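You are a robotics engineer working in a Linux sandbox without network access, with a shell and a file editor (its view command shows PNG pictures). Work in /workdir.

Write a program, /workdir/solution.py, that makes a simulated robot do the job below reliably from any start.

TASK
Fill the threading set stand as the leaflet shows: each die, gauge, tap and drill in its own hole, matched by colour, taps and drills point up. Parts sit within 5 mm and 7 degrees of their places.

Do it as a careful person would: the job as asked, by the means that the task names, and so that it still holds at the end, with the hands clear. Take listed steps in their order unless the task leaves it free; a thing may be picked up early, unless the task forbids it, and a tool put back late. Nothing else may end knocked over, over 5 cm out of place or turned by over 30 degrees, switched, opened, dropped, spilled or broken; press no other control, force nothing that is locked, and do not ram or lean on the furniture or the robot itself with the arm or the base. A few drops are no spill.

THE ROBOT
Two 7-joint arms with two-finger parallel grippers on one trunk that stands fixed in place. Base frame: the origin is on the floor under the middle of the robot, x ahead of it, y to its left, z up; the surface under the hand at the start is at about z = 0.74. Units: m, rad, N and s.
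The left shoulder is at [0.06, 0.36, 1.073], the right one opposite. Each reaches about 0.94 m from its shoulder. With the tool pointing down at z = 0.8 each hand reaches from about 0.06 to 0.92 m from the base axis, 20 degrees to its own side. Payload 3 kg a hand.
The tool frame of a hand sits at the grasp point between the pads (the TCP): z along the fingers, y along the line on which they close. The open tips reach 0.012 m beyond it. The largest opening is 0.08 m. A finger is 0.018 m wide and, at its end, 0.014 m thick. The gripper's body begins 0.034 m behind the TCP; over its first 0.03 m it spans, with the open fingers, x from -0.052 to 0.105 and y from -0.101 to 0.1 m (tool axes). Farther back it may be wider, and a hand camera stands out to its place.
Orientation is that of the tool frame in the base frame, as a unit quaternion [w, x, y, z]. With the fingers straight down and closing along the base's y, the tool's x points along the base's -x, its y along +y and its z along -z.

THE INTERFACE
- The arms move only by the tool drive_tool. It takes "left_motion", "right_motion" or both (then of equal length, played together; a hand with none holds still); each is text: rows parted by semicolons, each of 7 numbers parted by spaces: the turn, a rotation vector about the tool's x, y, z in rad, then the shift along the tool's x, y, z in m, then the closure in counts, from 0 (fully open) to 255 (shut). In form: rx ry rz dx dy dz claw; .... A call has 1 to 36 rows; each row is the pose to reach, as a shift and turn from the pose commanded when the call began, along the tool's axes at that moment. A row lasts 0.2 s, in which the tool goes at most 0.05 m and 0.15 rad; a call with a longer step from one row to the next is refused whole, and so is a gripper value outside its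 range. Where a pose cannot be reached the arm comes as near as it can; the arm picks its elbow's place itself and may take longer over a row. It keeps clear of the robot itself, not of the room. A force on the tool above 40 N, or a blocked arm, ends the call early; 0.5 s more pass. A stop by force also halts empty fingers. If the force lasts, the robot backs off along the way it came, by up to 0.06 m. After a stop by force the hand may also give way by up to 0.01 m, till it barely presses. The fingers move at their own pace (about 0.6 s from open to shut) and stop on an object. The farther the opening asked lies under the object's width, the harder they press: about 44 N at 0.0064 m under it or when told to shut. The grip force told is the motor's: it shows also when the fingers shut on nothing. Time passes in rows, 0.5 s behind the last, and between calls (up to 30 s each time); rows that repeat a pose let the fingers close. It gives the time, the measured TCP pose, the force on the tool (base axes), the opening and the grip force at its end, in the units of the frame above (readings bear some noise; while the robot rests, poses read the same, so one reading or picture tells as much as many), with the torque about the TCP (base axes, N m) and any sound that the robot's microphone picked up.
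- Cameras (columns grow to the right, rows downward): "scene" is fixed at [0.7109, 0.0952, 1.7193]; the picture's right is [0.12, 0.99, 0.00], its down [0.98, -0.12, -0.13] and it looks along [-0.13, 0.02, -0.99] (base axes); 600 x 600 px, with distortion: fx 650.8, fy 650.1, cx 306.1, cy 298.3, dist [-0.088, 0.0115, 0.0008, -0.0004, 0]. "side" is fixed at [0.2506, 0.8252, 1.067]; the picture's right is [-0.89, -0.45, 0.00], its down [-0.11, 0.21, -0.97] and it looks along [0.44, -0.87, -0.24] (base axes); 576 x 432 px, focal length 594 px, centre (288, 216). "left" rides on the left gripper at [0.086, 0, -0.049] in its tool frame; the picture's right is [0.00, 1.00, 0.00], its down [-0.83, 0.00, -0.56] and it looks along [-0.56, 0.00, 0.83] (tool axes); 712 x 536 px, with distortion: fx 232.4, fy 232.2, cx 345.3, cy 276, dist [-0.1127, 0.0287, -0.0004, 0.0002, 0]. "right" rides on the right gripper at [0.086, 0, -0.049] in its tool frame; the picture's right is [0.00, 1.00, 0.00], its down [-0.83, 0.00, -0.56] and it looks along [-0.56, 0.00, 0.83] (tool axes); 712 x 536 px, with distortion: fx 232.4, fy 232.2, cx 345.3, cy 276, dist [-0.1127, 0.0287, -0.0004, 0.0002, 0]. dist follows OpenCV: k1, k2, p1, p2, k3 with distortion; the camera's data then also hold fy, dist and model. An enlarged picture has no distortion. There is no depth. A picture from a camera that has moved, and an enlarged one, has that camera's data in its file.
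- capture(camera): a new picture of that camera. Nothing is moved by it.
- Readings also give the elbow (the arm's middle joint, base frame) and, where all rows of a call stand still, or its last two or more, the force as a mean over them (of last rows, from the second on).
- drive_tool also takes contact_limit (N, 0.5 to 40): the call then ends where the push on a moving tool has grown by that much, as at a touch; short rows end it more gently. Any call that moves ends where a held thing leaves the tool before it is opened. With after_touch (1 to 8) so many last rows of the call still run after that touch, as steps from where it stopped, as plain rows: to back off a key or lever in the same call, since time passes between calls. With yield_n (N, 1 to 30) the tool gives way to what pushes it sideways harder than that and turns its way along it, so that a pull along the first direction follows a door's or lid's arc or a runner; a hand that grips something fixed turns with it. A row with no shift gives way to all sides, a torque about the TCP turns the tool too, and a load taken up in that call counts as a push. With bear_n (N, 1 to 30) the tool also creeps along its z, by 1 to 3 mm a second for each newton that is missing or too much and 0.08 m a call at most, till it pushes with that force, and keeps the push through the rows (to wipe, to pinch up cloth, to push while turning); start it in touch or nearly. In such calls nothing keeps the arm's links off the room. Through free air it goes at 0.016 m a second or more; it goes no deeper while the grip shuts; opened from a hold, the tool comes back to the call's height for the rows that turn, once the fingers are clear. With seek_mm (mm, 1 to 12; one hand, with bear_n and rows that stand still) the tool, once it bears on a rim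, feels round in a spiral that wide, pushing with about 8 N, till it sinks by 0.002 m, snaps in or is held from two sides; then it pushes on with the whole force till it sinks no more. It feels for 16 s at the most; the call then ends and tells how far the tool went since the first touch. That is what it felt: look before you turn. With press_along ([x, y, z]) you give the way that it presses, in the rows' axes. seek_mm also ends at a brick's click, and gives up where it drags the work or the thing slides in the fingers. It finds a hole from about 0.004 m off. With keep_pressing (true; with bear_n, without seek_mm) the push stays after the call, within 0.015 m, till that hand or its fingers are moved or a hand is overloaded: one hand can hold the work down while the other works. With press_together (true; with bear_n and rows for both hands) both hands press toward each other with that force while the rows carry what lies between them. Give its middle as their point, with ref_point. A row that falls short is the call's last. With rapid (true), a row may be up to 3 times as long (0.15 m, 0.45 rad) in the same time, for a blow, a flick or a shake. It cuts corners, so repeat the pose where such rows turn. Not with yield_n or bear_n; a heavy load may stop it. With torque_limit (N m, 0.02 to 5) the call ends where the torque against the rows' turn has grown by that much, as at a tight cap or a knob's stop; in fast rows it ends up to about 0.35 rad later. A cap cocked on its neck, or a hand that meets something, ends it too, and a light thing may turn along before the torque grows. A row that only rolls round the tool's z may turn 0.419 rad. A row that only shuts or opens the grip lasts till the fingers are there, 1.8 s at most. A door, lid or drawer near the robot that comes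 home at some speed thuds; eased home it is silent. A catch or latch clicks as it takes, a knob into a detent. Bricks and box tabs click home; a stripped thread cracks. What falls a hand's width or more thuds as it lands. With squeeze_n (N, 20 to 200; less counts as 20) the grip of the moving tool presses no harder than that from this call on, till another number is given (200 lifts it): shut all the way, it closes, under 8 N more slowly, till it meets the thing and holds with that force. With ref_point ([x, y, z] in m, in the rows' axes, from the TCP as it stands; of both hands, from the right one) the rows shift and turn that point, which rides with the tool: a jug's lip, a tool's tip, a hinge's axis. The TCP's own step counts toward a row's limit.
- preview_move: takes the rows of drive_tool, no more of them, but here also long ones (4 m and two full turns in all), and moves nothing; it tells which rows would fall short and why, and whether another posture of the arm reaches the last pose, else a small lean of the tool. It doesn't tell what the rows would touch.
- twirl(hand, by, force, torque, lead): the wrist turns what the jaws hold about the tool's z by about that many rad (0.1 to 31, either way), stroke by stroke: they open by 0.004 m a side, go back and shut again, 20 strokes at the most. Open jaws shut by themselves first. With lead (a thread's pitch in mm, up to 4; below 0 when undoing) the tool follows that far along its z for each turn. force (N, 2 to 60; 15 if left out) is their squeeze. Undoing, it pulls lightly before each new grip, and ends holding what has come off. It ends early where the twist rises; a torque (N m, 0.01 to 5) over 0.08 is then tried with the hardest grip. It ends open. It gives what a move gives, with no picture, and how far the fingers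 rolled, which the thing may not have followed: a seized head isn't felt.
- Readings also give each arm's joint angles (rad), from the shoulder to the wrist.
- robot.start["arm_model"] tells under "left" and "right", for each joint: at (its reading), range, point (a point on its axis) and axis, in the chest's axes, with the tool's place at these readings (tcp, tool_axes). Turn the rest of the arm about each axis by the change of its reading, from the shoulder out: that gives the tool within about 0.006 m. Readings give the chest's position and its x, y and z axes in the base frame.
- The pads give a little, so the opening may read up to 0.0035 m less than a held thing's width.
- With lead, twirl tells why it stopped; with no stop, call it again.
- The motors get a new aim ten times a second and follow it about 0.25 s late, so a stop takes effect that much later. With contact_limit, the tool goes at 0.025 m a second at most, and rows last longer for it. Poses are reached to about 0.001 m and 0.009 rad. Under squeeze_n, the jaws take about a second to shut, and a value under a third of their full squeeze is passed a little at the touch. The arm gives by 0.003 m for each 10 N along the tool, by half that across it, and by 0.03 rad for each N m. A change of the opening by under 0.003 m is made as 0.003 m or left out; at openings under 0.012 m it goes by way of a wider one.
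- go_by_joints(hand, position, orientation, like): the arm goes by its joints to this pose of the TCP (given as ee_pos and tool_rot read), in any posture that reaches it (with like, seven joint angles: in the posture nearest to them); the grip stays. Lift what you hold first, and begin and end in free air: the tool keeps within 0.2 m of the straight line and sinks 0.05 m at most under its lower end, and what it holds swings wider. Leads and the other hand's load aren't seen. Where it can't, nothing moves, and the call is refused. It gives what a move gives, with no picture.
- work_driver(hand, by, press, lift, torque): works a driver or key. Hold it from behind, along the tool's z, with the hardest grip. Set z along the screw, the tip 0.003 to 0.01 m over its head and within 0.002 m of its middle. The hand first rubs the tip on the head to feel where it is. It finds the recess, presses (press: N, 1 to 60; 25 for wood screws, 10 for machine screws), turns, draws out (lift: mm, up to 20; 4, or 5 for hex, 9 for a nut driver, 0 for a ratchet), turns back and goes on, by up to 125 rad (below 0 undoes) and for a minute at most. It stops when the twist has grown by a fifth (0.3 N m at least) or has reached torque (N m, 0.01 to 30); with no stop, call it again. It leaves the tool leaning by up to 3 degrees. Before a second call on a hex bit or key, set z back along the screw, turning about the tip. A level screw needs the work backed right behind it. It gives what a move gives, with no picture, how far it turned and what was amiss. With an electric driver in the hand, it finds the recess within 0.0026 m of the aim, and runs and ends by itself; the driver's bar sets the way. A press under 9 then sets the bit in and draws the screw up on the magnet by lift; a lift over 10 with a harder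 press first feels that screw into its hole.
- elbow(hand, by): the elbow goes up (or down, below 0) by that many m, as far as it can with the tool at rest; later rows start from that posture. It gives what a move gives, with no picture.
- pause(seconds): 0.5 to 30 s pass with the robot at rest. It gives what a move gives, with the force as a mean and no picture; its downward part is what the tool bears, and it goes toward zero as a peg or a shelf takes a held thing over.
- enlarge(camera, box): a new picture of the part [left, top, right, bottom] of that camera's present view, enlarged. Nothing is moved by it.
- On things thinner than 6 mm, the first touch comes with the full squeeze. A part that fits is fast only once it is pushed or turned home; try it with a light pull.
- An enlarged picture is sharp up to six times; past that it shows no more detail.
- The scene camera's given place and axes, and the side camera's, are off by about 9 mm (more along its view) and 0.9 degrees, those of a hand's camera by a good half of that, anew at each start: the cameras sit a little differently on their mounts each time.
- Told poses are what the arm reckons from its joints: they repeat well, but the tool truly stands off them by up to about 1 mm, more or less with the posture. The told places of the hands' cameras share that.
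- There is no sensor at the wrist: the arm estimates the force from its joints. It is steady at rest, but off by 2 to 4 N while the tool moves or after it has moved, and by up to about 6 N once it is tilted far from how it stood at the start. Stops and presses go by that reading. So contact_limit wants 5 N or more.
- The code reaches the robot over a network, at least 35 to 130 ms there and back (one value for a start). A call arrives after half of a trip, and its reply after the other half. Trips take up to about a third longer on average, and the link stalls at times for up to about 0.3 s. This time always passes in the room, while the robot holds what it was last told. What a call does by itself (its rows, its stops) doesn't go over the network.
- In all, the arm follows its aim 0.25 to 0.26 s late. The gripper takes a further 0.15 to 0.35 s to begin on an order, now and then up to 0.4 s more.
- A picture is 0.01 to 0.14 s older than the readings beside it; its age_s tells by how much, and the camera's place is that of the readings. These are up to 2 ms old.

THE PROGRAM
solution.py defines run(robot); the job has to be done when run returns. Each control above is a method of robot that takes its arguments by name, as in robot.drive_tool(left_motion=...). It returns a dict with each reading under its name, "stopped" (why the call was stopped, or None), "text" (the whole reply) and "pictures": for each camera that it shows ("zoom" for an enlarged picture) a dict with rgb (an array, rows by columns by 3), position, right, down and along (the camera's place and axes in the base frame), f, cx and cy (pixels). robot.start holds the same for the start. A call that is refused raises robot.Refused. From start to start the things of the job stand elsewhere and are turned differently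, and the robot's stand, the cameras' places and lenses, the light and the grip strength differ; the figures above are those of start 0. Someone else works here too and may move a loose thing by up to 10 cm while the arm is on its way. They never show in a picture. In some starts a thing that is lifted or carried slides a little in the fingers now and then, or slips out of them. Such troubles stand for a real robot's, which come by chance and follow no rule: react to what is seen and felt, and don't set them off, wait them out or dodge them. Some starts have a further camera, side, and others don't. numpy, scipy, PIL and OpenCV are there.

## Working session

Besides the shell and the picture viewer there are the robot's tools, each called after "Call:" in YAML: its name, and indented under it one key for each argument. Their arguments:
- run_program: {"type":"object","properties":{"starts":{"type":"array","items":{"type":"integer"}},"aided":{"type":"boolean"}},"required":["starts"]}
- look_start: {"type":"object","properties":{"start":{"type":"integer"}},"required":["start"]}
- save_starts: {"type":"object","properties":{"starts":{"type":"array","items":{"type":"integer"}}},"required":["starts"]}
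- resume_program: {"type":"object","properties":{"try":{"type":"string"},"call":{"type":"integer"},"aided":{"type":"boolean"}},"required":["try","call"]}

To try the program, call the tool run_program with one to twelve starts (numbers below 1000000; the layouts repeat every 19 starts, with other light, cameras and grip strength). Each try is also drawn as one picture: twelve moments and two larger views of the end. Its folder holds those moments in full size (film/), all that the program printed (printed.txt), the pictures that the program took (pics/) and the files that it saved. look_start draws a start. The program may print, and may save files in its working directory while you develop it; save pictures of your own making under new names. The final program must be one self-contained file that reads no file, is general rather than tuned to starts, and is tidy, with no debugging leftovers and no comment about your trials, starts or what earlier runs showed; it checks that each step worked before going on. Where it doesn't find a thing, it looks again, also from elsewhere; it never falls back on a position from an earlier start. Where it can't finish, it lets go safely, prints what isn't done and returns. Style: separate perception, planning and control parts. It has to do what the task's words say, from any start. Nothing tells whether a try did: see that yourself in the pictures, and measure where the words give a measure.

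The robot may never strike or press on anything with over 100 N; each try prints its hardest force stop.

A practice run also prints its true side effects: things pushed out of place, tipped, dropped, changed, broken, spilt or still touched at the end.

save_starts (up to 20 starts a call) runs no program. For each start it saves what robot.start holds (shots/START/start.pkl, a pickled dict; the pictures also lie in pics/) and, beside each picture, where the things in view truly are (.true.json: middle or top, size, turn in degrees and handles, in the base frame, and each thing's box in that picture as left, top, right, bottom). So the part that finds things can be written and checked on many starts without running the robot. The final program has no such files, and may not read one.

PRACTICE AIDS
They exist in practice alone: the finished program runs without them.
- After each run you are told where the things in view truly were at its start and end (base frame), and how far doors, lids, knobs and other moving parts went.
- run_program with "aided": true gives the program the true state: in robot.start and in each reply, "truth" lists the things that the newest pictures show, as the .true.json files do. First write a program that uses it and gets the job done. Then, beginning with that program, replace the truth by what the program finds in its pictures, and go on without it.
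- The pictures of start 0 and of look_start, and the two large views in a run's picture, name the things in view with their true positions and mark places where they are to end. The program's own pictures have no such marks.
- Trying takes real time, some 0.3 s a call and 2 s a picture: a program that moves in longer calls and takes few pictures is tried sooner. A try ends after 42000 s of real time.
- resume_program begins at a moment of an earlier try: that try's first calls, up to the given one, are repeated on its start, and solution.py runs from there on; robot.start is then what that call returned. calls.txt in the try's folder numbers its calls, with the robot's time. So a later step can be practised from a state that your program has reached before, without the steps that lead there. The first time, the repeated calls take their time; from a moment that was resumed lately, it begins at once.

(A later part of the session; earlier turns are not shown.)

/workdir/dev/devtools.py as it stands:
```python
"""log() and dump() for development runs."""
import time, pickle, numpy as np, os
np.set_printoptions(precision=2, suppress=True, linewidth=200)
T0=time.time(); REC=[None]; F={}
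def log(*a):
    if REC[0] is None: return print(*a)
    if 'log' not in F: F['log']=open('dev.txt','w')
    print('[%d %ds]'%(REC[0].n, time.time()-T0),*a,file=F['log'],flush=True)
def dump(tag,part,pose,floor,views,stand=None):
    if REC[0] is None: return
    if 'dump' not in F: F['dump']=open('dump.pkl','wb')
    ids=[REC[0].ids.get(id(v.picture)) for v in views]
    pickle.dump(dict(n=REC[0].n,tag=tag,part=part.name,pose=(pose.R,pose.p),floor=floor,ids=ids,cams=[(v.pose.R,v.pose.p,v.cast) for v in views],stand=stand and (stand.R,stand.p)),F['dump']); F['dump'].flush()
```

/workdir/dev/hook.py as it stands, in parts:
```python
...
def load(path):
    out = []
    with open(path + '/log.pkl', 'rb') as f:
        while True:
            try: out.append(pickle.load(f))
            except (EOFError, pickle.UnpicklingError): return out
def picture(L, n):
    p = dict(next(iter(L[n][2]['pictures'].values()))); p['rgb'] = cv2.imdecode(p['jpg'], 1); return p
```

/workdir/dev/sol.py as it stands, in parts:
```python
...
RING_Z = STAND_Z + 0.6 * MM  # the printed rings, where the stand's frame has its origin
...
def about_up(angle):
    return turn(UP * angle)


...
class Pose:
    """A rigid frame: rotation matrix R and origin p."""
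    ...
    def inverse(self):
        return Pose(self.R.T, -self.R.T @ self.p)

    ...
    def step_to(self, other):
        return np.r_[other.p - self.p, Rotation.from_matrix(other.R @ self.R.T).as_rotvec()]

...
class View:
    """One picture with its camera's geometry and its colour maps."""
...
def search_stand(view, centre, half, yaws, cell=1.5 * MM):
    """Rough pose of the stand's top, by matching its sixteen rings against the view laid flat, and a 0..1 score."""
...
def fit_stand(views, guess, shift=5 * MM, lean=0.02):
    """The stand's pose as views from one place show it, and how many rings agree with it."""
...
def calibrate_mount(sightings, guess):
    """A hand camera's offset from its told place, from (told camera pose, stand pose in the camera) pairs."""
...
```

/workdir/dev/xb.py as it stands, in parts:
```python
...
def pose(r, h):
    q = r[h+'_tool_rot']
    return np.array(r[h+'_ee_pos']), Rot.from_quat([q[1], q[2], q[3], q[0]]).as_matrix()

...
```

View /workdir/v/a.png

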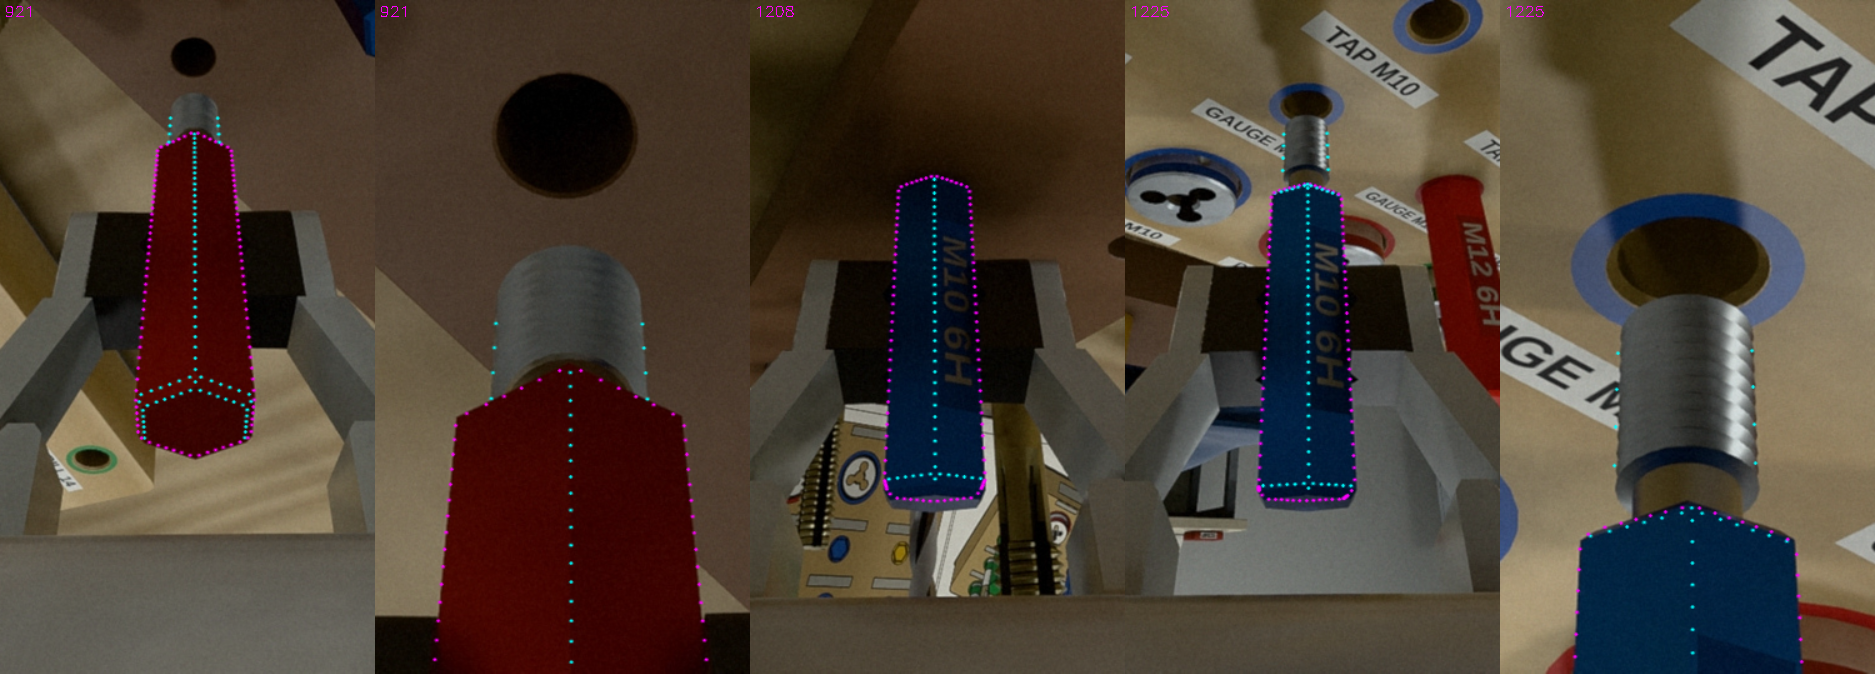

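```bash
cd /workdir/dev; cat > t17.py <<'E'
import hook,sys,dv
from sol import *
L=hook.load('/workdir/runs/013_start1')
k=0
for n,(name,kw,r) in enumerate(L[:300]):
    if name=='drive_tool':
        h='left' if 'left_motion' in kw else 'right'
        if kw[h+'_motion'].count(';')>5 and 'contact_limit' not in kw: print(n,h[0],np.array(r[h+'_ee_pos']),np.array(r[h+'_joint angles'])[:5],r[h+'_elbow'][2])
St=Pose(about_up(2.9051),[.6311,.014,RING_Z])
for caps in ((14,21,29,37),(46,53,60,68)):
    S=[]
    for n in caps:
        whole=View(hook.picture(L,n)); v=View(hook.picture(L,n+1))
        rough,_=search_stand(whole,St.p[:2],(.05,.05),St.yaw+np.radians(np.arange(-5,5.1,1)))
        p,rings=fit_stand([v],rough,shift=.02); S.append((v.told,v.pose.inverse()@p))
        p2,r2=fit_stand([v],p,shift=.02)
        print(n,rings,'rough',rough.step_to(p)*1000,'again',r2,p.step_to(p2)*1000,'told moved',whole.told.step_to(v.told)*1000)
    e,st,w=calibrate_mount(S,St)
    for t,s in S: print('   ',st.step_to(t@e@s)*1000)
E
python3 t17.py
```

```text
1 l [0.35 0.55 1.08] [-0.18 -0.7  -0.36  2.65 -0.25] 1.3649
2 r [ 0.35 -0.55  1.08] [-0.23 -0.68 -0.32  2.65 -0.22] 1.3678
13 l [0.59 0.22 1.  ] [ 0.38  0.07 -0.13  2.17  0.02] 1.3821
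20 l [0.49 0.14 0.98] [ 0.39 -0.17  0.08  2.63 -0.09] 1.398
28 l [0.64 0.1  1.  ] [0.35 0.64 0.02 1.29 0.16] 1.277
36 l [ 0.54 -0.03  1.  ] [ 0.73  0.27 -0.05  1.9   0.02] 1.3559
44 l [0.35 0.55 1.08] [ 0.25 -0.86 -0.71  2.62 -0.54] 1.3261
45 r [ 0.59 -0.22  1.  ] [ 0.32  0.07 -0.06  2.17  0.  ] 1.3821
52 r [ 0.49 -0.14  0.98] [ 0.34 -0.17  0.15  2.62 -0.08] 1.398
59 r [ 0.64 -0.1   1.  ] [0.29 0.65 0.12 1.28 0.12] 1.276
67 r [0.54 0.03 1.  ] [ 0.64  0.27  0.05  1.9  -0.02] 1.3559
75 r [ 0.35 -0.55  1.08] [ 0.19 -0.83 -0.67  2.62 -0.5 ] 1.334
76 l [0.41 0.08 0.96] [ 1.21 -0.14 -0.55  2.53 -0.11] 1.3959
79 l [0.36 0.03 0.96] [ 1.15 -0.13 -0.32  2.53 -0.06] 1.3971
82 l [ 0.39 -0.04  0.96] [ 1.12  0.06 -0.24  2.31  0.02] 1.3831
85 l [0.41 0.36 0.96] [ 0.88 -0.68 -0.96  2.79 -0.7 ] 1.3489
88 l [0.36 0.31 0.96] [ 0.68 -0.69 -0.6   2.94 -0.49] 1.36
91 l [0.39 0.24 0.96] [ 0.66 -0.46 -0.34  2.83 -0.21] 1.3911
94 l [0.73 0.08 0.96] [ 0.57  0.68 -0.24  1.38  0.17] 1.2679
97 l [0.68 0.03 0.96] [ 0.83  0.63 -0.43  1.51  0.28] 1.284
100 l [ 0.71 -0.04  0.96] [ 0.88  0.88 -0.53  1.12  0.43] 1.2192
103 l [0.73 0.36 0.96] [ 0.28  0.51 -0.33  1.68  0.19] 1.3121
106 l [0.68 0.31 0.96] [ 0.56  0.39 -0.52  1.9   0.25] 1.338
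109 l [0.71 0.24 0.96] [ 0.76  0.54 -0.66  1.74  0.38] 1.3109
112 l [0.35 0.55 1.08] [ 0.36 -0.95 -0.8   2.61 -0.64] 1.304
113 r [ 0.58 -0.59  0.96] [ 1.62 -0.49 -1.97  2.08 -0.57] 1.337
116 r [ 0.53 -0.54  0.96] [ 1.5  -0.1  -1.85  2.35 -0.14] 1.3851
119 r [ 0.56 -0.47  0.96] [ 1.75 -0.11 -1.96  2.33 -0.14] 1.384
122 r [ 0.41 -0.33  0.96] [ 2.43  0.61 -2.28  2.8   0.61] 1.363
125 r [ 0.36 -0.28  0.96] [ 2.5   0.95 -2.13  2.88  0.89] 1.292
128 r [ 0.39 -0.21  0.96] [ 2.36  1.09 -1.91  2.71  1.07] 1.244
131 r [ 0.73 -0.33  0.96] [ 0.82  0.74 -0.98  1.64  0.67] 1.2742
134 r [ 0.68 -0.28  0.96] [ 1.15  0.78 -1.22  1.84  0.81] 1.2793
137 r [ 0.71 -0.21  0.96] [ 1.18  0.98 -1.28  1.66  0.97] 1.2311
141 r [ 0.61 -0.21  0.82] [ 1.27  0.83 -1.02  2.08  1.  ] 1.2539
150 r [0.56 0.09 0.82] [ 1.39  0.92 -0.78  1.67  0.78] 1.218
169 r [ 0.35 -0.55  1.08] [ 1.87  0.78 -2.54  2.63  0.44] 1.345
171 l [ 0.55 -0.22  0.9 ] [ 1.13  0.9  -0.39  1.2   0.32] 1.209
176 l [ 0.55 -0.22  0.82] [ 1.11  1.03 -0.38  1.17  0.36] 1.1711
185 l [0.72 0.04 0.84] [ 0.8   0.94 -0.49  1.35  0.45] 1.2011
204 l [0.35 0.55 1.08] [ 0.32 -0.92 -0.77  2.62 -0.6 ] 1.312
215 l [0.58 0.23 1.  ] [ 1.37  0.12 -1.15  2.2   0.13] 1.3829
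222 l [0.48 0.15 0.98] [ 1.13 -0.26 -0.72  2.64 -0.48] 1.394
230 l [0.63 0.12 1.  ] [ 0.84  0.72 -0.71  1.32  0.52] 1.268
238 l [ 0.53 -0.02  1.  ] [ 1.6   0.41 -1.02  1.94  0.41] 1.3449
246 l [0.35 0.55 1.08] [ 0.74 -1.35 -0.95  2.56 -0.93] 1.19
247 r [ 0.58 -0.21  1.  ] [ 1.56  0.28 -1.32  2.16  0.34] 1.371
254 r [ 0.48 -0.13  0.98] [ 2.39  0.55 -1.81  2.55  0.86] 1.3529
261 r [ 0.63 -0.09  1.  ] [ 0.97  0.87 -0.95  1.23  0.73] 1.239
269 r [0.53 0.04 1.  ] [ 1.8   0.82 -1.36  1.81  0.85] 1.2761
277 r [ 0.35 -0.55  1.08] [ 1.91  0.77 -2.56  2.63  0.41] 1.348
278 l [0.41 0.08 0.96] [ 2.13 -0.89 -1.41  2.46 -1.  ] 1.2831
281 l [0.36 0.03 0.96] [ 2.21 -0.6  -1.37  2.48 -0.76] 1.342
284 l [ 0.39 -0.04  0.96] [ 2.69 -0.27 -1.79  2.29 -0.36] 1.3729
287 l [0.41 0.36 0.96] [ 1.21 -1.19 -1.24  2.73 -1.12] 1.2151
290 l [0.36 0.31 0.96] [ 1.11 -1.04 -1.05  2.88 -0.94] 1.267
293 l [0.39 0.24 0.96] [ 1.22 -0.69 -0.95  2.8  -0.7 ] 1.3481
296 l [0.73 0.08 0.96] [ 2.81 -1.04 -1.99  1.34 -0.95] 1.204
299 l [0.68 0.03 0.96] [ 2.86 -0.94 -2.03  1.47 -0.86] 1.23
14 16 rough [ 0.02  0.07  0.57  3.6  -4.55  7.75] again 16 [-0.    0.02  0.01  0.04  0.01  0.04] told moved [-0.1  -0.2   0.   -0.1  -0.24  0.36]
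21 16 rough [-1.93  1.33  3.07  7.07 -4.73 -9.66] again 16 [-0.    0.    0.01  0.06 -0.02  0.  ] told moved [ 0.1   0.    0.    0.01  0.25 -0.31]
29 16 rough [ 0.49 -0.95 -1.54  6.3  -3.44 -8.07] again 16 [0.   0.   0.   0.17 0.   0.03] told moved [-0.1  -0.1  -0.1  -0.09 -0.1  -0.15]
37 16 rough [-0.77 -1.39  2.04  6.87 -2.08 -8.65] again 16 [ 0.    0.   -0.   -0.01 -0.02 -0.01] told moved [ 0.    0.    0.1  -0.1   0.14 -0.17]
    [-0.02 -0.13 -1.42  4.28  1.05 -0.67]
    [-0.52 -0.31 -0.16  2.88 -0.71 -2.14]
    [ 0.49  2.13  0.04  2.65 -0.83  3.17]
    [ 0.03 -0.1   0.48  1.98 -4.87  0.41]
46 16 rough [ 0.5   1.02 -1.69 -3.2  -5.24 -2.44] again 16 [ 0.    0.   -0.   -0.01 -0.03 -0.02] told moved [ 0.    0.    0.    0.02 -0.05  0.01]
53 16 rough [ 0.07 -0.94  0.27 -5.67 -0.32 -3.97] again 16 [ 0.01  0.01 -0.01  0.03  0.    0.04] told moved [ 0.1   0.1  -0.1  -0.1   0.31  0.4 ]
60 16 rough [ 1.13  2.39 -5.77 -6.15  2.04  1.45] again 16 [-0.01 -0.01  0.01 -0.02 -0.08 -0.02] told moved [ 0.1   0.    0.1   0.01 -0.4  -0.1 ]
68 16 rough [ 1.5  -0.81 -1.96 -2.87  6.21 -2.49] again 16 [ 0.    0.01  0.01  0.14  0.11 -0.01] told moved [ 0.   -0.1   0.    0.14  0.12  0.25]
    [ 0.11 -0.05  0.15  0.31  0.21 -0.2 ]
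    [-0.32 -0.26 -0.04 -0.14  0.07  0.05]
    [ 0.28  0.65 -0.22  0.53  0.82  0.4 ]
    [-0.09 -0.12 -0.16 -0.5   0.17 -0.25]
```

```bash
cd /workdir && wc -l src/*.py && cat src/1_model.py src/2_views.py
```

```text
  207 src/1_model.py
  299 src/2_views.py
  356 src/3_parts.py
  331 src/4_plan.py
  158 src/5_control.py
  481 src/6_task.py
 1832 total
"""Fill the threading set stand: dies, then gauges, taps and drills, each into the hole of its colour.

The file has five parts: what is known of the things (model), finding them in pictures (perception),
choosing grasps and ways (planning), moving the arms (control) and the job itself (task).
"""
import itertools

import cv2
import numpy as np
from scipy.optimize import least_squares
from scipy.spatial.transform import Rotation

# ======================================================================================================
# Model: poses, and the shapes of the stand and its parts
# ======================================================================================================

MM = 1e-3
UP = np.array([0.0, 0.0, 1.0])
HANDS = ("left", "right")
COLOURS = ("yellow", "blue", "red", "green")
KINDS = ("die", "gauge", "tap", "drill")  # in the leaflet's order
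PAINT, STEEL, BRASS, VAGUE = range(4)  # finishes of a part's surface; a vague one is not looked for

TABLE_Z = 0.74
RACK_Z = TABLE_Z + 26 * MM
STAND_Z = TABLE_Z + 36 * MM
RING_Z = STAND_Z + 0.6 * MM  # the printed rings, where the stand's frame has its origin
STAND_HALF = np.array([0.12, 0.09])
WOOD_TINT = np.array([0.125, 0.0, -0.29])  # logarithms of red, green and blue over green
LEAFLET_SLOPE = 2.0
LEAFLET_TOP = TABLE_Z + 0.28


def unit(v):
    return v / np.maximum(np.linalg.norm(v, axis=-1, keepdims=True), 1e-12)


def turn(vector):
    return Rotation.from_rotvec(vector).as_matrix()


def about_up(angle):
    return turn(UP * angle)


def wrap(angle, period=2 * np.pi):
    return (angle + period / 2) % period - period / 2


def grid(*axes):
    return np.stack(np.meshgrid(*axes, indexing="ij"), -1).reshape(-1, len(axes))


class Pose:
    """A rigid frame: rotation matrix R and origin p."""

    def __init__(self, R=None, p=(0, 0, 0)):
        self.R = np.eye(3) if R is None else np.array(R, float)
        self.p = np.array(p, float)

    def __call__(self, points):
        return np.asarray(points) @ self.R.T + self.p

    def __matmul__(self, other):
        return Pose(self.R @ other.R, self(other.p))

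    def inverse(self):
        return Pose(self.R.T, -self.R.T @ self.p)

    def shifted(self, by):
        return Pose(self.R, self.p + by)

    def nudged(self, step):
        """This frame shifted by step[:3] and turned about its origin by step[3:], in the outer axes."""
        return Pose(turn(step[3:]) @ self.R, self.p + step[:3])

    def swung(self, vector, centre):
        """This frame turned about a point."""
        return Pose(turn(vector), centre) @ self.shifted(-centre)

    def step_to(self, other):
        return np.r_[other.p - self.p, Rotation.from_matrix(other.R @ self.R.T).as_rotvec()]

    @property
    def axis(self):
        return self.R[:, 2]

    @property
    def lean(self):
        return np.arccos(np.clip(self.R[2, 2], -1, 1))

    @property
    def yaw(self):
        return np.arctan2(self.R[1, 0], self.R[0, 0])


class Part:
    """One part of the set. Its frame has the origin at its foot and z along its axis; a gauge's flats face +-y."""

    LENGTH = dict(die=(9, 11, 14, 18), gauge=(66, 70, 74, 78), tap=(72, 80, 89, 102), drill=(109, 117, 133, 160))
    FOOT = dict(die=(25, 30, 38, 45), gauge=(8, 10, 12, 16), tap=(8, 10, 9, 12.5), drill=(6.8, 8.5, 10.2, 14))
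    HEAD = dict(die=(25, 30, 38, 45), gauge=(12, 14, 16, 20), tap=(8, 10, 12, 16), drill=(6.8, 8.5, 10.2, 14))
    ROW = dict(die=-52, gauge=-2, tap=36, drill=73)
    RACK_DEPTH = dict(die=0, gauge=20, tap=22, drill=22)
    HOLE_DEPTH = dict(die=5, gauge=20, tap=22, drill=22)

    def __init__(self, kind, colour):
        size = COLOURS.index(colour)
        self.kind, self.colour, self.name = kind, colour, f"{colour} {kind}"
        self.length = self.LENGTH[kind][size] * MM
        self.foot_radius = self.FOOT[kind][size] * MM / 2
        self.head_radius = self.HEAD[kind][size] * MM / 2
        self.rack_depth = self.RACK_DEPTH[kind] * MM
        self.hole_depth = self.HOLE_DEPTH[kind] * MM
        self.hole = np.array([-87 + 58 * size, self.ROW[kind], 0]) * MM
        self.ring_radius = self.foot_radius + 3.7 * MM
        self.mesh = Mesh(self.profile())
        painted = self.mesh.centres[self.mesh.finish == PAINT, 2]
        self.paint_height = (painted.min() + painted.max()) / 2

    def radius_at(self, height):
        """The outer radius, a gauge's corners included."""
        wide = self.head_radius * (1.155 if self.kind == "gauge" else 1)
        return np.where(height > (20 * MM if self.kind == "gauge" else 0.6 * self.length), wide, self.foot_radius)

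    def spine(self, pose):
        """Points along the axis and the radius at each."""
        heights = np.linspace(0, self.length, int(self.length / (3 * MM)) + 2)
        return pose(heights[:, None] * UP), self.radius_at(heights)

    def profile(self):
        """Rings from the foot up: height and radius in mm, the finish from there on, and whether it is six-sided."""
        top, foot, head = self.length / MM, self.foot_radius / MM, self.head_radius / MM
        if self.kind == "die":
            bevel, band = 0.5 + 0.02 * top, 0.29 * top
            return [(0, 0.7 * foot, STEEL), (0, foot - bevel, STEEL), (bevel, foot, PAINT), (band, foot, STEEL),
                    (top - band, foot, PAINT), (top - bevel, foot, STEEL), (top, foot - bevel, STEEL),
                    (top, 0.85 * foot, STEEL), (top, 0.7 * foot, VAGUE), (top, 0, VAGUE)]
        if self.kind == "gauge":
            return [(0, 0, VAGUE), (0, foot - 0.1, VAGUE), (3.5, foot - 0.1, STEEL), (16, foot - 0.1, VAGUE),
                    (16, 0.8 * foot, VAGUE), (21.3, 0.8 * foot, PAINT), (21.3, head - 1, PAINT, True),
                    (22.3, head, PAINT, True), (top - 1, head, PAINT, True), (top, head - 1, PAINT, True),
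                    (top, 0, PAINT)]
        if self.kind == "tap":
            return [(0, 0, VAGUE), (0, foot, VAGUE), (13, foot, BRASS), (24.4, foot, PAINT), (33.4, foot, BRASS),
                    (0.66 * top, foot, BRASS), (0.68 * top, 0.93 * head, BRASS), (top, 0.85 * head, BRASS),
                    (top, 0, BRASS)]
        return [(0, 0, STEEL), (0, foot, STEEL), (24.4, foot, PAINT), (33.4, foot, STEEL),
                (top - 0.6 * foot, foot, STEEL), (top, 0, STEEL)]


class Mesh:
    """A turned shape as small faces, with the edges between them."""

    SIDES = 36

    def __init__(self, profile):
        angles = np.arange(self.SIDES) * 2 * np.pi / self.SIDES
        circle = np.c_[np.cos(angles), np.sin(angles), 0 * angles]
        hexagon = circle / np.cos(wrap(angles - np.pi / 6, np.pi / 3))[:, None]
        rings = [((hexagon if six else circle * 1.0025) * radius + UP * z) * MM for z, radius, _, *six in profile]
        corners, finish = [], []
        for low, high, (_, _, kind, *_) in zip(rings, rings[1:], profile):
            pieces = int(np.ceil(max(high[0, 2] - low[0, 2], 1e-9) / ((1.5 if kind == PAINT else 4) * MM)))
            corners += [low + (high - low) * k / pieces for k in range(pieces)]
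            finish += [kind] * pieces
        corners = np.array(corners + rings[-1:])
        beside = np.roll(corners, -1, 1)
        self.heights, self.radii = corners[:, 0, 2], np.linalg.norm(corners[..., :2], axis=2).min(1)
        self.corners = corners.reshape(-1, 3)
        self.centres = ((corners + beside)[:-1] + (corners + beside)[1:]).reshape(-1, 3) / 4
        self.normals = unit(np.cross(beside[1:] - corners[:-1], corners[1:] - beside[:-1])).reshape(-1, 3)
        self.finish = np.repeat(finish, self.SIDES)
        face = np.arange(len(self.centres)).reshape(-1, self.SIDES)
        self.edge_faces = np.r_[np.c_[face[:-1].ravel(), face[1:].ravel()],
                                np.c_[np.roll(face, 1, 1).ravel(), face.ravel()]]
        starts = np.r_[corners[1:-1].reshape(-1, 3), corners[:-1].reshape(-1, 3)]
        ends = np.r_[beside[1:-1].reshape(-1, 3), corners[1:].reshape(-1, 3)]
        self.edge_points, self.edge_tangents = (starts + ends) / 2, unit(ends - starts)

    def hidden(self, points, eye):
        """Which points the shape itself hides from the eye."""
        along = points[:, None] + unit(eye - points)[:, None] * np.arange(2, 40, 2)[:, None] * MM
        radius = np.interp(along[..., 2], self.heights, self.radii, left=0, right=0)
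        return np.any(np.linalg.norm(along[..., :2], axis=2) < radius - 0.4 * MM, 1)

    def seen_from(self, eye):
        """Faces in sight (centres, finishes), and the outline (points, tangents, way out, finish within)."""
        facing = np.sum(self.normals * unit(eye - self.centres), 1)
        a, b = self.edge_faces.T
        first = np.where((facing[a] > 0) != (facing[b] > 0), facing[a] > 0, self.finish[a] == PAINT)
        inner, outer = np.where(first, a, b), np.where(first, b, a)
        rim = (facing[inner] > 0) & (facing[outer] <= 0) & (self.finish[inner] != VAGUE)
        border = (np.minimum(facing[a], facing[b]) > 0) & (self.finish[inner] == PAINT) & (self.finish[outer] != PAINT)
        crease = ((np.minimum(facing[a], facing[b]) > 0.15) & (self.finish[a] == PAINT) & (self.finish[b] == PAINT)
                  & (np.sum(self.normals[a] * self.normals[b], 1) < 0.85))
        outward = np.where(rim[:, None], self.normals[a] + self.normals[b], self.edge_points - self.centres[inner])
        within = np.where(crease, VAGUE, self.finish[inner])
        edges = np.flatnonzero(rim | border | crease)
        edges = edges[~self.hidden(self.edge_points[edges], eye)]
        faces = np.flatnonzero((facing > 0.25) & (self.finish != VAGUE))[::5]
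        faces = faces[~self.hidden(self.centres[faces], eye)]
        return ((self.centres[faces], self.finish[faces]),
                (self.edge_points[edges], self.edge_tangents[edges], unit(outward[edges]), within[edges]))


PARTS = [Part(kind, colour) for kind in KINDS for colour in COLOURS]


# ======================================================================================================
# Perception: pictures
# ======================================================================================================

class View:
    """One picture with its camera's geometry and its colour maps."""

    def __init__(self, picture, mount_error=None, cast=(0, 0, 0)):
        self.picture, self.rgb, self.cast = picture, picture["rgb"], np.array(cast, np.float32)
        self.size = np.array(self.rgb.shape[1::-1])
        self.focal = np.array([picture["f"], picture.get("fy", picture["f"])], float)
        self.centre = np.array([picture["cx"], picture["cy"]]) - 0.5
        self.dist = np.array(picture.get("dist", np.zeros(5)), float)
        axes = np.column_stack([picture["right"], picture["down"], picture["along"]])
        self.told = Pose(Rotation.from_matrix(axes).as_matrix(), picture["position"])
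        self.pose = self.told @ (mount_error or Pose())
        self._maps = {}

    def project(self, points, pose=None):
        """Pixels of points; those behind the camera or far outside its view land off the picture."""
        pose = pose or self.pose
        local = (np.asarray(points) - pose.p) @ pose.R
        depth = np.maximum(local[..., 2], 1e-4)
        x, y = local[..., 0] / depth, local[..., 1] / depth
        if self.dist.any():
            k1, k2, p1, p2, _ = self.dist
            r2 = np.minimum(x * x + y * y, 6.0)
            gain = 1 + r2 * (k1 + k2 * r2)
            x, y = (x * gain + 2 * p1 * x * y + p2 * (r2 + 2 * x * x),
                    y * gain + 2 * p2 * x * y + p1 * (r2 + 2 * y * y))
        return np.stack([x, y], -1) * self.focal + self.centre

    def rays(self, pixels):
        matrix = np.array([[self.focal[0], 0, self.centre[0]], [0, self.focal[1], self.centre[1]], [0, 0, 1]])
        flat = cv2.undistortPoints(np.array(pixels, float).reshape(-1, 1, 2), matrix, self.dist)[:, 0]
        return unit(np.c_[flat, np.ones(len(flat))]) @ self.pose.R.T

    def on_level(self, pixels, z):
        rays = self.rays(pixels)
        return self.pose.p + rays * (z - self.pose.p[2]) / rays[:, 2:]

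    def inside(self, pixels, border=2):
        return np.all((pixels >= border) & (pixels <= self.size - 1 - border), -1)

    def pixels_per_metre(self, point):
        return self.focal[0] / max((point - self.pose.p) @ self.pose.axis, 0.01)

    def map(self, name):
        """In thousandths: 'log' is the picture's logarithm; a colour's name gives how strongly each pixel has it."""
        if name not in self._maps:
            if name == "log":
                result = np.log(cv2.GaussianBlur(self.rgb.astype(np.float32), (0, 0), 0.7) + 14) - self.cast
            else:
                result = colour_strength(self.map("log") * np.float32(1e-3), name)
            self._maps[name] = np.int16(result * 1000)
        return self._maps[name]

    def sample(self, name, pixels):
        """A map's values at any array of pixels; zero off the picture."""
        flat = np.clip(pixels, -9, 9999).reshape(-1, 2)
        count, width = len(flat), 1024
        padded = np.zeros(((count // width + 1) * width, 2), np.float32)
        padded[:count] = flat
        image = self.map(name)
        values = cv2.remap(image, padded.reshape(-1, width, 2), None, cv2.INTER_LINEAR) * np.float32(1e-3)
        return values.reshape((-1,) + image.shape[2:])[:count].reshape(pixels.shape[:-1] + image.shape[2:])


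def ramp(value, zero, one):
    return np.clip((value - zero) / (one - zero), 0, 1)


def colour_strength(log, colour):
    """Zero on wood. For the four colours near one on the stand's printed rings and more on the parts' paint."""
    r, g, b = log[..., 0], log[..., 1], log[..., 2]
    if colour == "steel":
        return ramp(g - b, 0.29, 0.19) * ramp(g - b, -0.3, -0.2) * ramp(np.abs(r - g - 0.05), 0.2, 0.13)
    if colour == "brass":
        return ramp(g - b, 0.32, 0.44) * ramp(g - b, 1.3, 1.0) * ramp(np.abs(r - g - 0.16), 0.22, 0.14)
    if colour == "red":
        strength = (r - np.maximum(g, b) - 0.3) / 0.45
    elif colour == "green":
        strength = (g - np.maximum(r, b) + 0.05) / 0.45
    elif colour == "blue":
        strength = (b - np.maximum(r, g) + 0.03) / 0.45
    else:
        strength = (g - b - 0.38 - 3 * np.maximum(np.abs(r - g - 0.2) - 0.25, 0)) / 0.5
    return np.maximum(strength, 0)


def colour_cast(view, stand):
    """The camera's colour cast, from how the stand's bare wood looks in one of its views."""
    pixels = view.project(stand(grid(np.arange(-0.1, 0.1, 0.004), np.arange(-0.08, 0.08, 0.004), [0])))
    log = view.sample("log", pixels[view.inside(pixels)]) + view.cast
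    return np.median(log - log[:, 1:2], 0) - WOOD_TINT


def peak(profiles, offsets):
    """Place (between the samples) and height of each row's highest point."""
    rows = np.arange(len(profiles))
    best = np.clip(profiles.argmax(1), 1, profiles.shape[1] - 2)
    before, top, after = profiles[rows, best - 1], profiles[rows, best], profiles[rows, best + 1]
    fraction = np.clip(0.5 * (before - after) / np.minimum(before - 2 * top + after, -1e-9), -1, 1)
    interior = top >= np.maximum(before, after)
    return offsets[best] + fraction * (offsets[1] - offsets[0]), top * interior


def across(view, pose, outline):
    """Pixels of an outline's points, its outward normals in the picture, and how many pixels a mm outward makes."""
    points, tangents, outward = outline[:3]
    pixels = view.project(pose(points))
    normals = unit(view.project(pose(points + tangents * 1e-5)) - pixels)[:, ::-1] * [-1, 1]
    per_mm = np.sum((view.project(pose(points + outward * 0.1 * MM)) - pixels) * normals, 1) * 10
    return pixels, normals * np.where(per_mm < 0, -1, 1)[:, None], np.abs(per_mm)


def contrast_across(view, colour, pixels, side):
    """How much of a colour ends at these pixels going outward or, with no colour, how much anything changes."""
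    inner, outer = (view.sample(colour or "log", pixels + sign * side) for sign in (-1, 1))
    if colour:
        return np.minimum(inner, 2.5) - np.minimum(outer, 2.5)
    change = inner - outer
    brightness = change.mean(-1)
    return np.hypot(brightness, 2 * np.linalg.norm(change - brightness[..., None], axis=-1))


class Edges:
    """The edges in one view that lie nearest, within reach, to an outline at a given pose."""

    def __init__(self, view, pose, outline, colour, reach, contrast):
        pixels, normals, per_mm = across(view, pose, outline)
        offsets = np.linspace(-1, 1, 25)
        span = np.maximum(per_mm * reach / MM, 2.5)
        line = pixels[:, None] + (span[:, None] * offsets)[..., None] * normals[:, None]
        side = normals[:, None] * np.maximum(np.clip(0.5 * per_mm, 0.8, 1.5), span / 16)[:, None, None]
        offset, height = peak(contrast_across(view, colour, line, side) * (1 - 0.4 * offsets ** 2), offsets)
        good = (height > contrast) & (per_mm > 0.7) & view.inside(line[:, [0, -1]]).all(1)
        self.view, self.points, self.normals = view, outline[0][good], normals[good]
        self.pixels = (pixels + (offset * span)[:, None] * normals)[good]

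    def residuals(self, pose):
        """Distances in pixels from the found edges to the outline."""
        return np.sum((self.view.project(pose(self.points)) - self.pixels) * self.normals, 1)


def robust_solve(residuals, start, sigma, rounds=4):
    """Gauss-Newton with outliers weighed down and a prior of zero +- sigma; gives the solution and its covariance."""
    x, sigma = np.array(start, float), np.asarray(sigma, float)
    for _ in range(rounds):
        r = residuals(x)
        slopes = np.column_stack([(residuals(x + step) - r) / 1e-6 for step in np.eye(len(x)) * 1e-6])
        weighted = slopes.T / (1 + (r / 2) ** 2)
        information = weighted @ slopes + np.diag(sigma ** -2)
        x = x - np.linalg.solve(information, weighted @ r + x / sigma ** 2)
    return x, np.linalg.inv(information)


# ======================================================================================================
# Perception: the stand
# ======================================================================================================

def search_stand(view, centre, half, yaws, cell=1.5 * MM):
    """Rough pose of the stand's top, by matching its sixteen rings against the view laid flat, and a 0..1 score."""
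    margin = 0.14
    xs, ys = (np.arange(c - h - margin, c + h + margin, cell) for c, h in zip(centre, half))
    pixels = view.project(grid(xs, ys, [RING_Z])).reshape(len(xs), len(ys), 2)
    painted = {colour: np.minimum(view.sample(colour, pixels), 0.6) / 0.6 for colour in COLOURS}
    distance = np.hypot(*np.mgrid[-24:25, -24:25]) * cell
    responses = []
    for part in PARTS:
        ring = np.abs(distance - part.ring_radius + 1.3 * MM) < 1.1 * MM
        around = np.abs(distance - part.ring_radius - 3 * MM) < 1.1 * MM
        kernel = (ring / ring.sum() - around / around.sum()).astype(np.float32)
        response = cv2.filter2D(painted[part.colour], -1, kernel)
        responses.append(cv2.GaussianBlur(cv2.dilate(np.maximum(response, 0), np.ones((3, 3))), (0, 0), 1))
    edge = int(margin / cell)
    rows, columns = len(xs) - 2 * edge, len(ys) - 2 * edge
    best = (-1.0, None)
    for yaw in yaws:
        total = np.zeros((rows, columns), np.float32)
        for part, response in zip(PARTS, responses):
            i, j = np.round((about_up(yaw) @ part.hole)[:2] / cell).astype(int) + edge
            total += response[i:i + rows, j:j + columns]
        i, j = np.unravel_index(total.argmax(), total.shape)
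        if total[i, j] / len(PARTS) > best[0]:
            best = (total[i, j] / len(PARTS), Pose(about_up(yaw), [xs[i + edge], ys[j + edge], RING_Z]))
    return best[1], best[0]


def ring_edges(view, stand, reach):
    """The outer edges of the sixteen rings, one Edges each."""
    found = []
    for part in PARTS:
        angles = np.linspace(0, 2 * np.pi, 48 if part.kind == "die" else 24, endpoint=False)
        outward = np.c_[np.cos(angles), np.sin(angles), 0 * angles]
        outline = (part.hole + part.ring_radius * outward, np.cross(UP, outward), outward)
        found.append(Edges(view, stand, outline, part.colour, reach, contrast=0.2))
    return found


def fit_stand(views, guess, shift=5 * MM, lean=0.02):
    """The stand's pose as views from one place show it, and how many rings agree with it."""
    sigma = [10 * MM, 10 * MM, shift, lean, lean, 0.05]
    step, rings = np.zeros(6), []
    for reach, noise in ((3 * MM, 3.0), (2 * MM, 1.5), (1.2 * MM, 0.7), (0.8 * MM, 0.4)):
        rings = [ring for view in views for ring in ring_edges(view, guess.nudged(step), reach)]
        step, _ = robust_solve(
            lambda x: np.concatenate([ring.residuals(guess.nudged(x)) for ring in rings]) / noise, step, sigma)
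    stand = guess.nudged(step)
    matched = np.array([np.sum(np.abs(ring.residuals(stand)) < 1) >= 9 for ring in rings])
    return stand, int(matched.reshape(len(views), -1).any(0).sum())


def calibrate_mount(sightings, guess):
    """A hand camera's offset from its told place, from (told camera pose, stand pose in the camera) pairs."""
    def stand_at(x):
        return guess.nudged(np.r_[x[6:8], 0, 0, 0, x[8]])

    def residuals(x):
        error, stand = Pose().nudged(x[:6]), stand_at(x)
        return np.concatenate([stand.step_to(told @ error @ seen) / ([0.5 * MM] * 3 + [0.002] * 3)
                               for told, seen in sightings])

    sigma = [6 * MM] * 3 + [0.01] * 3 + [0.05, 0.05, 0.1]
    x = least_squares(lambda x: np.r_[residuals(x), x / sigma], np.zeros(9), x_scale=sigma, loss="soft_l1").x
    return Pose().nudged(x[:6]), stand_at(x), np.abs(residuals(x)).max()


def level(stand):
    """A pose of the stand with its tilt and height put right."""
    return Pose(about_up(stand.yaw), [stand.p[0], stand.p[1], RING_Z])


# ======================================================================================================
# Perception: the surroundings
# ======================================================================================================

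CELL = 2 * MM
MAP_X, MAP_Y = np.arange(0.1, 1.2, CELL), np.arange(-0.8, 0.8, CELL)
MAP_POINTS = grid(MAP_X, MAP_Y, [TABLE_Z]).reshape(len(MAP_X), len(MAP_Y), 3)


def cell_of(points):
    i = np.clip(np.rint((points[..., 0] - MAP_X[0]) / CELL).astype(int), 0, len(MAP_X) - 1)
    j = np.clip(np.rint((points[..., 1] - MAP_Y[0]) / CELL).astype(int), 0, len(MAP_Y) - 1)
    return i, j


def disc(radius):
    size = 2 * int(round(radius / CELL)) + 1
    return cv2.getStructuringElement(cv2.MORPH_ELLIPSE, (size, size))


def find_leaflet(view, stand):
    """Frame on the line behind the stand where the white leaflet meets the table; its x points away."""
    ahead, skew = grid(np.arange(0.08, 0.5, CELL), np.radians(np.arange(-15, 16))).T[:, :, None]
    along = np.linspace(-0.15, 0.15, 40)

    def whiteness(offset):
        x = stand.p[0] + ahead + offset - np.tan(skew) * along
        points = np.stack(np.broadcast_arrays(x, stand.p[1] + along, TABLE_Z), -1)
        return view.sample("log", view.project(points))[..., 2]

    score = np.clip(whiteness(3 * MM) - np.maximum(whiteness(-3 * MM), whiteness(-12 * MM)), -0.3, 0.3).mean(1)
    nearest = ahead[score >= 0.75 * score.max(), 0].min()
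    best = np.argmax(score * (ahead[:, 0] < nearest + 15 * MM))
    return Pose(about_up(skew[best, 0]), [stand.p[0] + ahead[best, 0], stand.p[1], TABLE_Z])


def map_clutter(view, stand):
    """Where the view shows something other than bare table or the stand; things as small as the parts are left out."""
    log = view.sample("log", view.project(MAP_POINTS))
    tint = log - log[..., 1:2] - WOOD_TINT
    wood = (np.abs(tint[..., 0]) < 0.06) & (np.abs(tint[..., 2] + 0.02) < 0.15) & (log[..., 1] > 0)
    other = cv2.medianBlur((~wood & ~covered_by_stand(stand, 20 * MM)).astype(np.uint8), 9)
    return cv2.morphologyEx(other, cv2.MORPH_OPEN, disc(24 * MM)) > 0


def map_racks(slots):
    """Where the racks are, from the places of the parts that stand in them."""
    mask = np.zeros(MAP_POINTS.shape[:2], np.uint8)
    if not len(slots):
        return mask > 0
    cells = np.column_stack(cell_of(np.array(slots))[::-1])
    for cell in cells:
        cv2.circle(mask, (int(cell[0]), int(cell[1])), int(45 * MM / CELL), 1, -1)
    count, labels = cv2.connectedComponents(mask)
    mask[:] = 0
    for label in range(1, count):
        middle, size, angle = cv2.minAreaRect(cells[labels[cells[:, 1], cells[:, 0]] == label].astype(np.float32))
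        size = np.array(size) + np.where(np.array(size) * CELL > 0.1, 68, 54) * MM / CELL
        cv2.fillConvexPoly(mask, np.int32(np.rint(cv2.boxPoints((middle, tuple(size), angle)))), 1)
    return mask > 0


def covered_by_stand(stand, margin=0.0):
    return (np.abs(stand.inverse()(MAP_POINTS)[..., :2]) < STAND_HALF + margin).all(-1)
```

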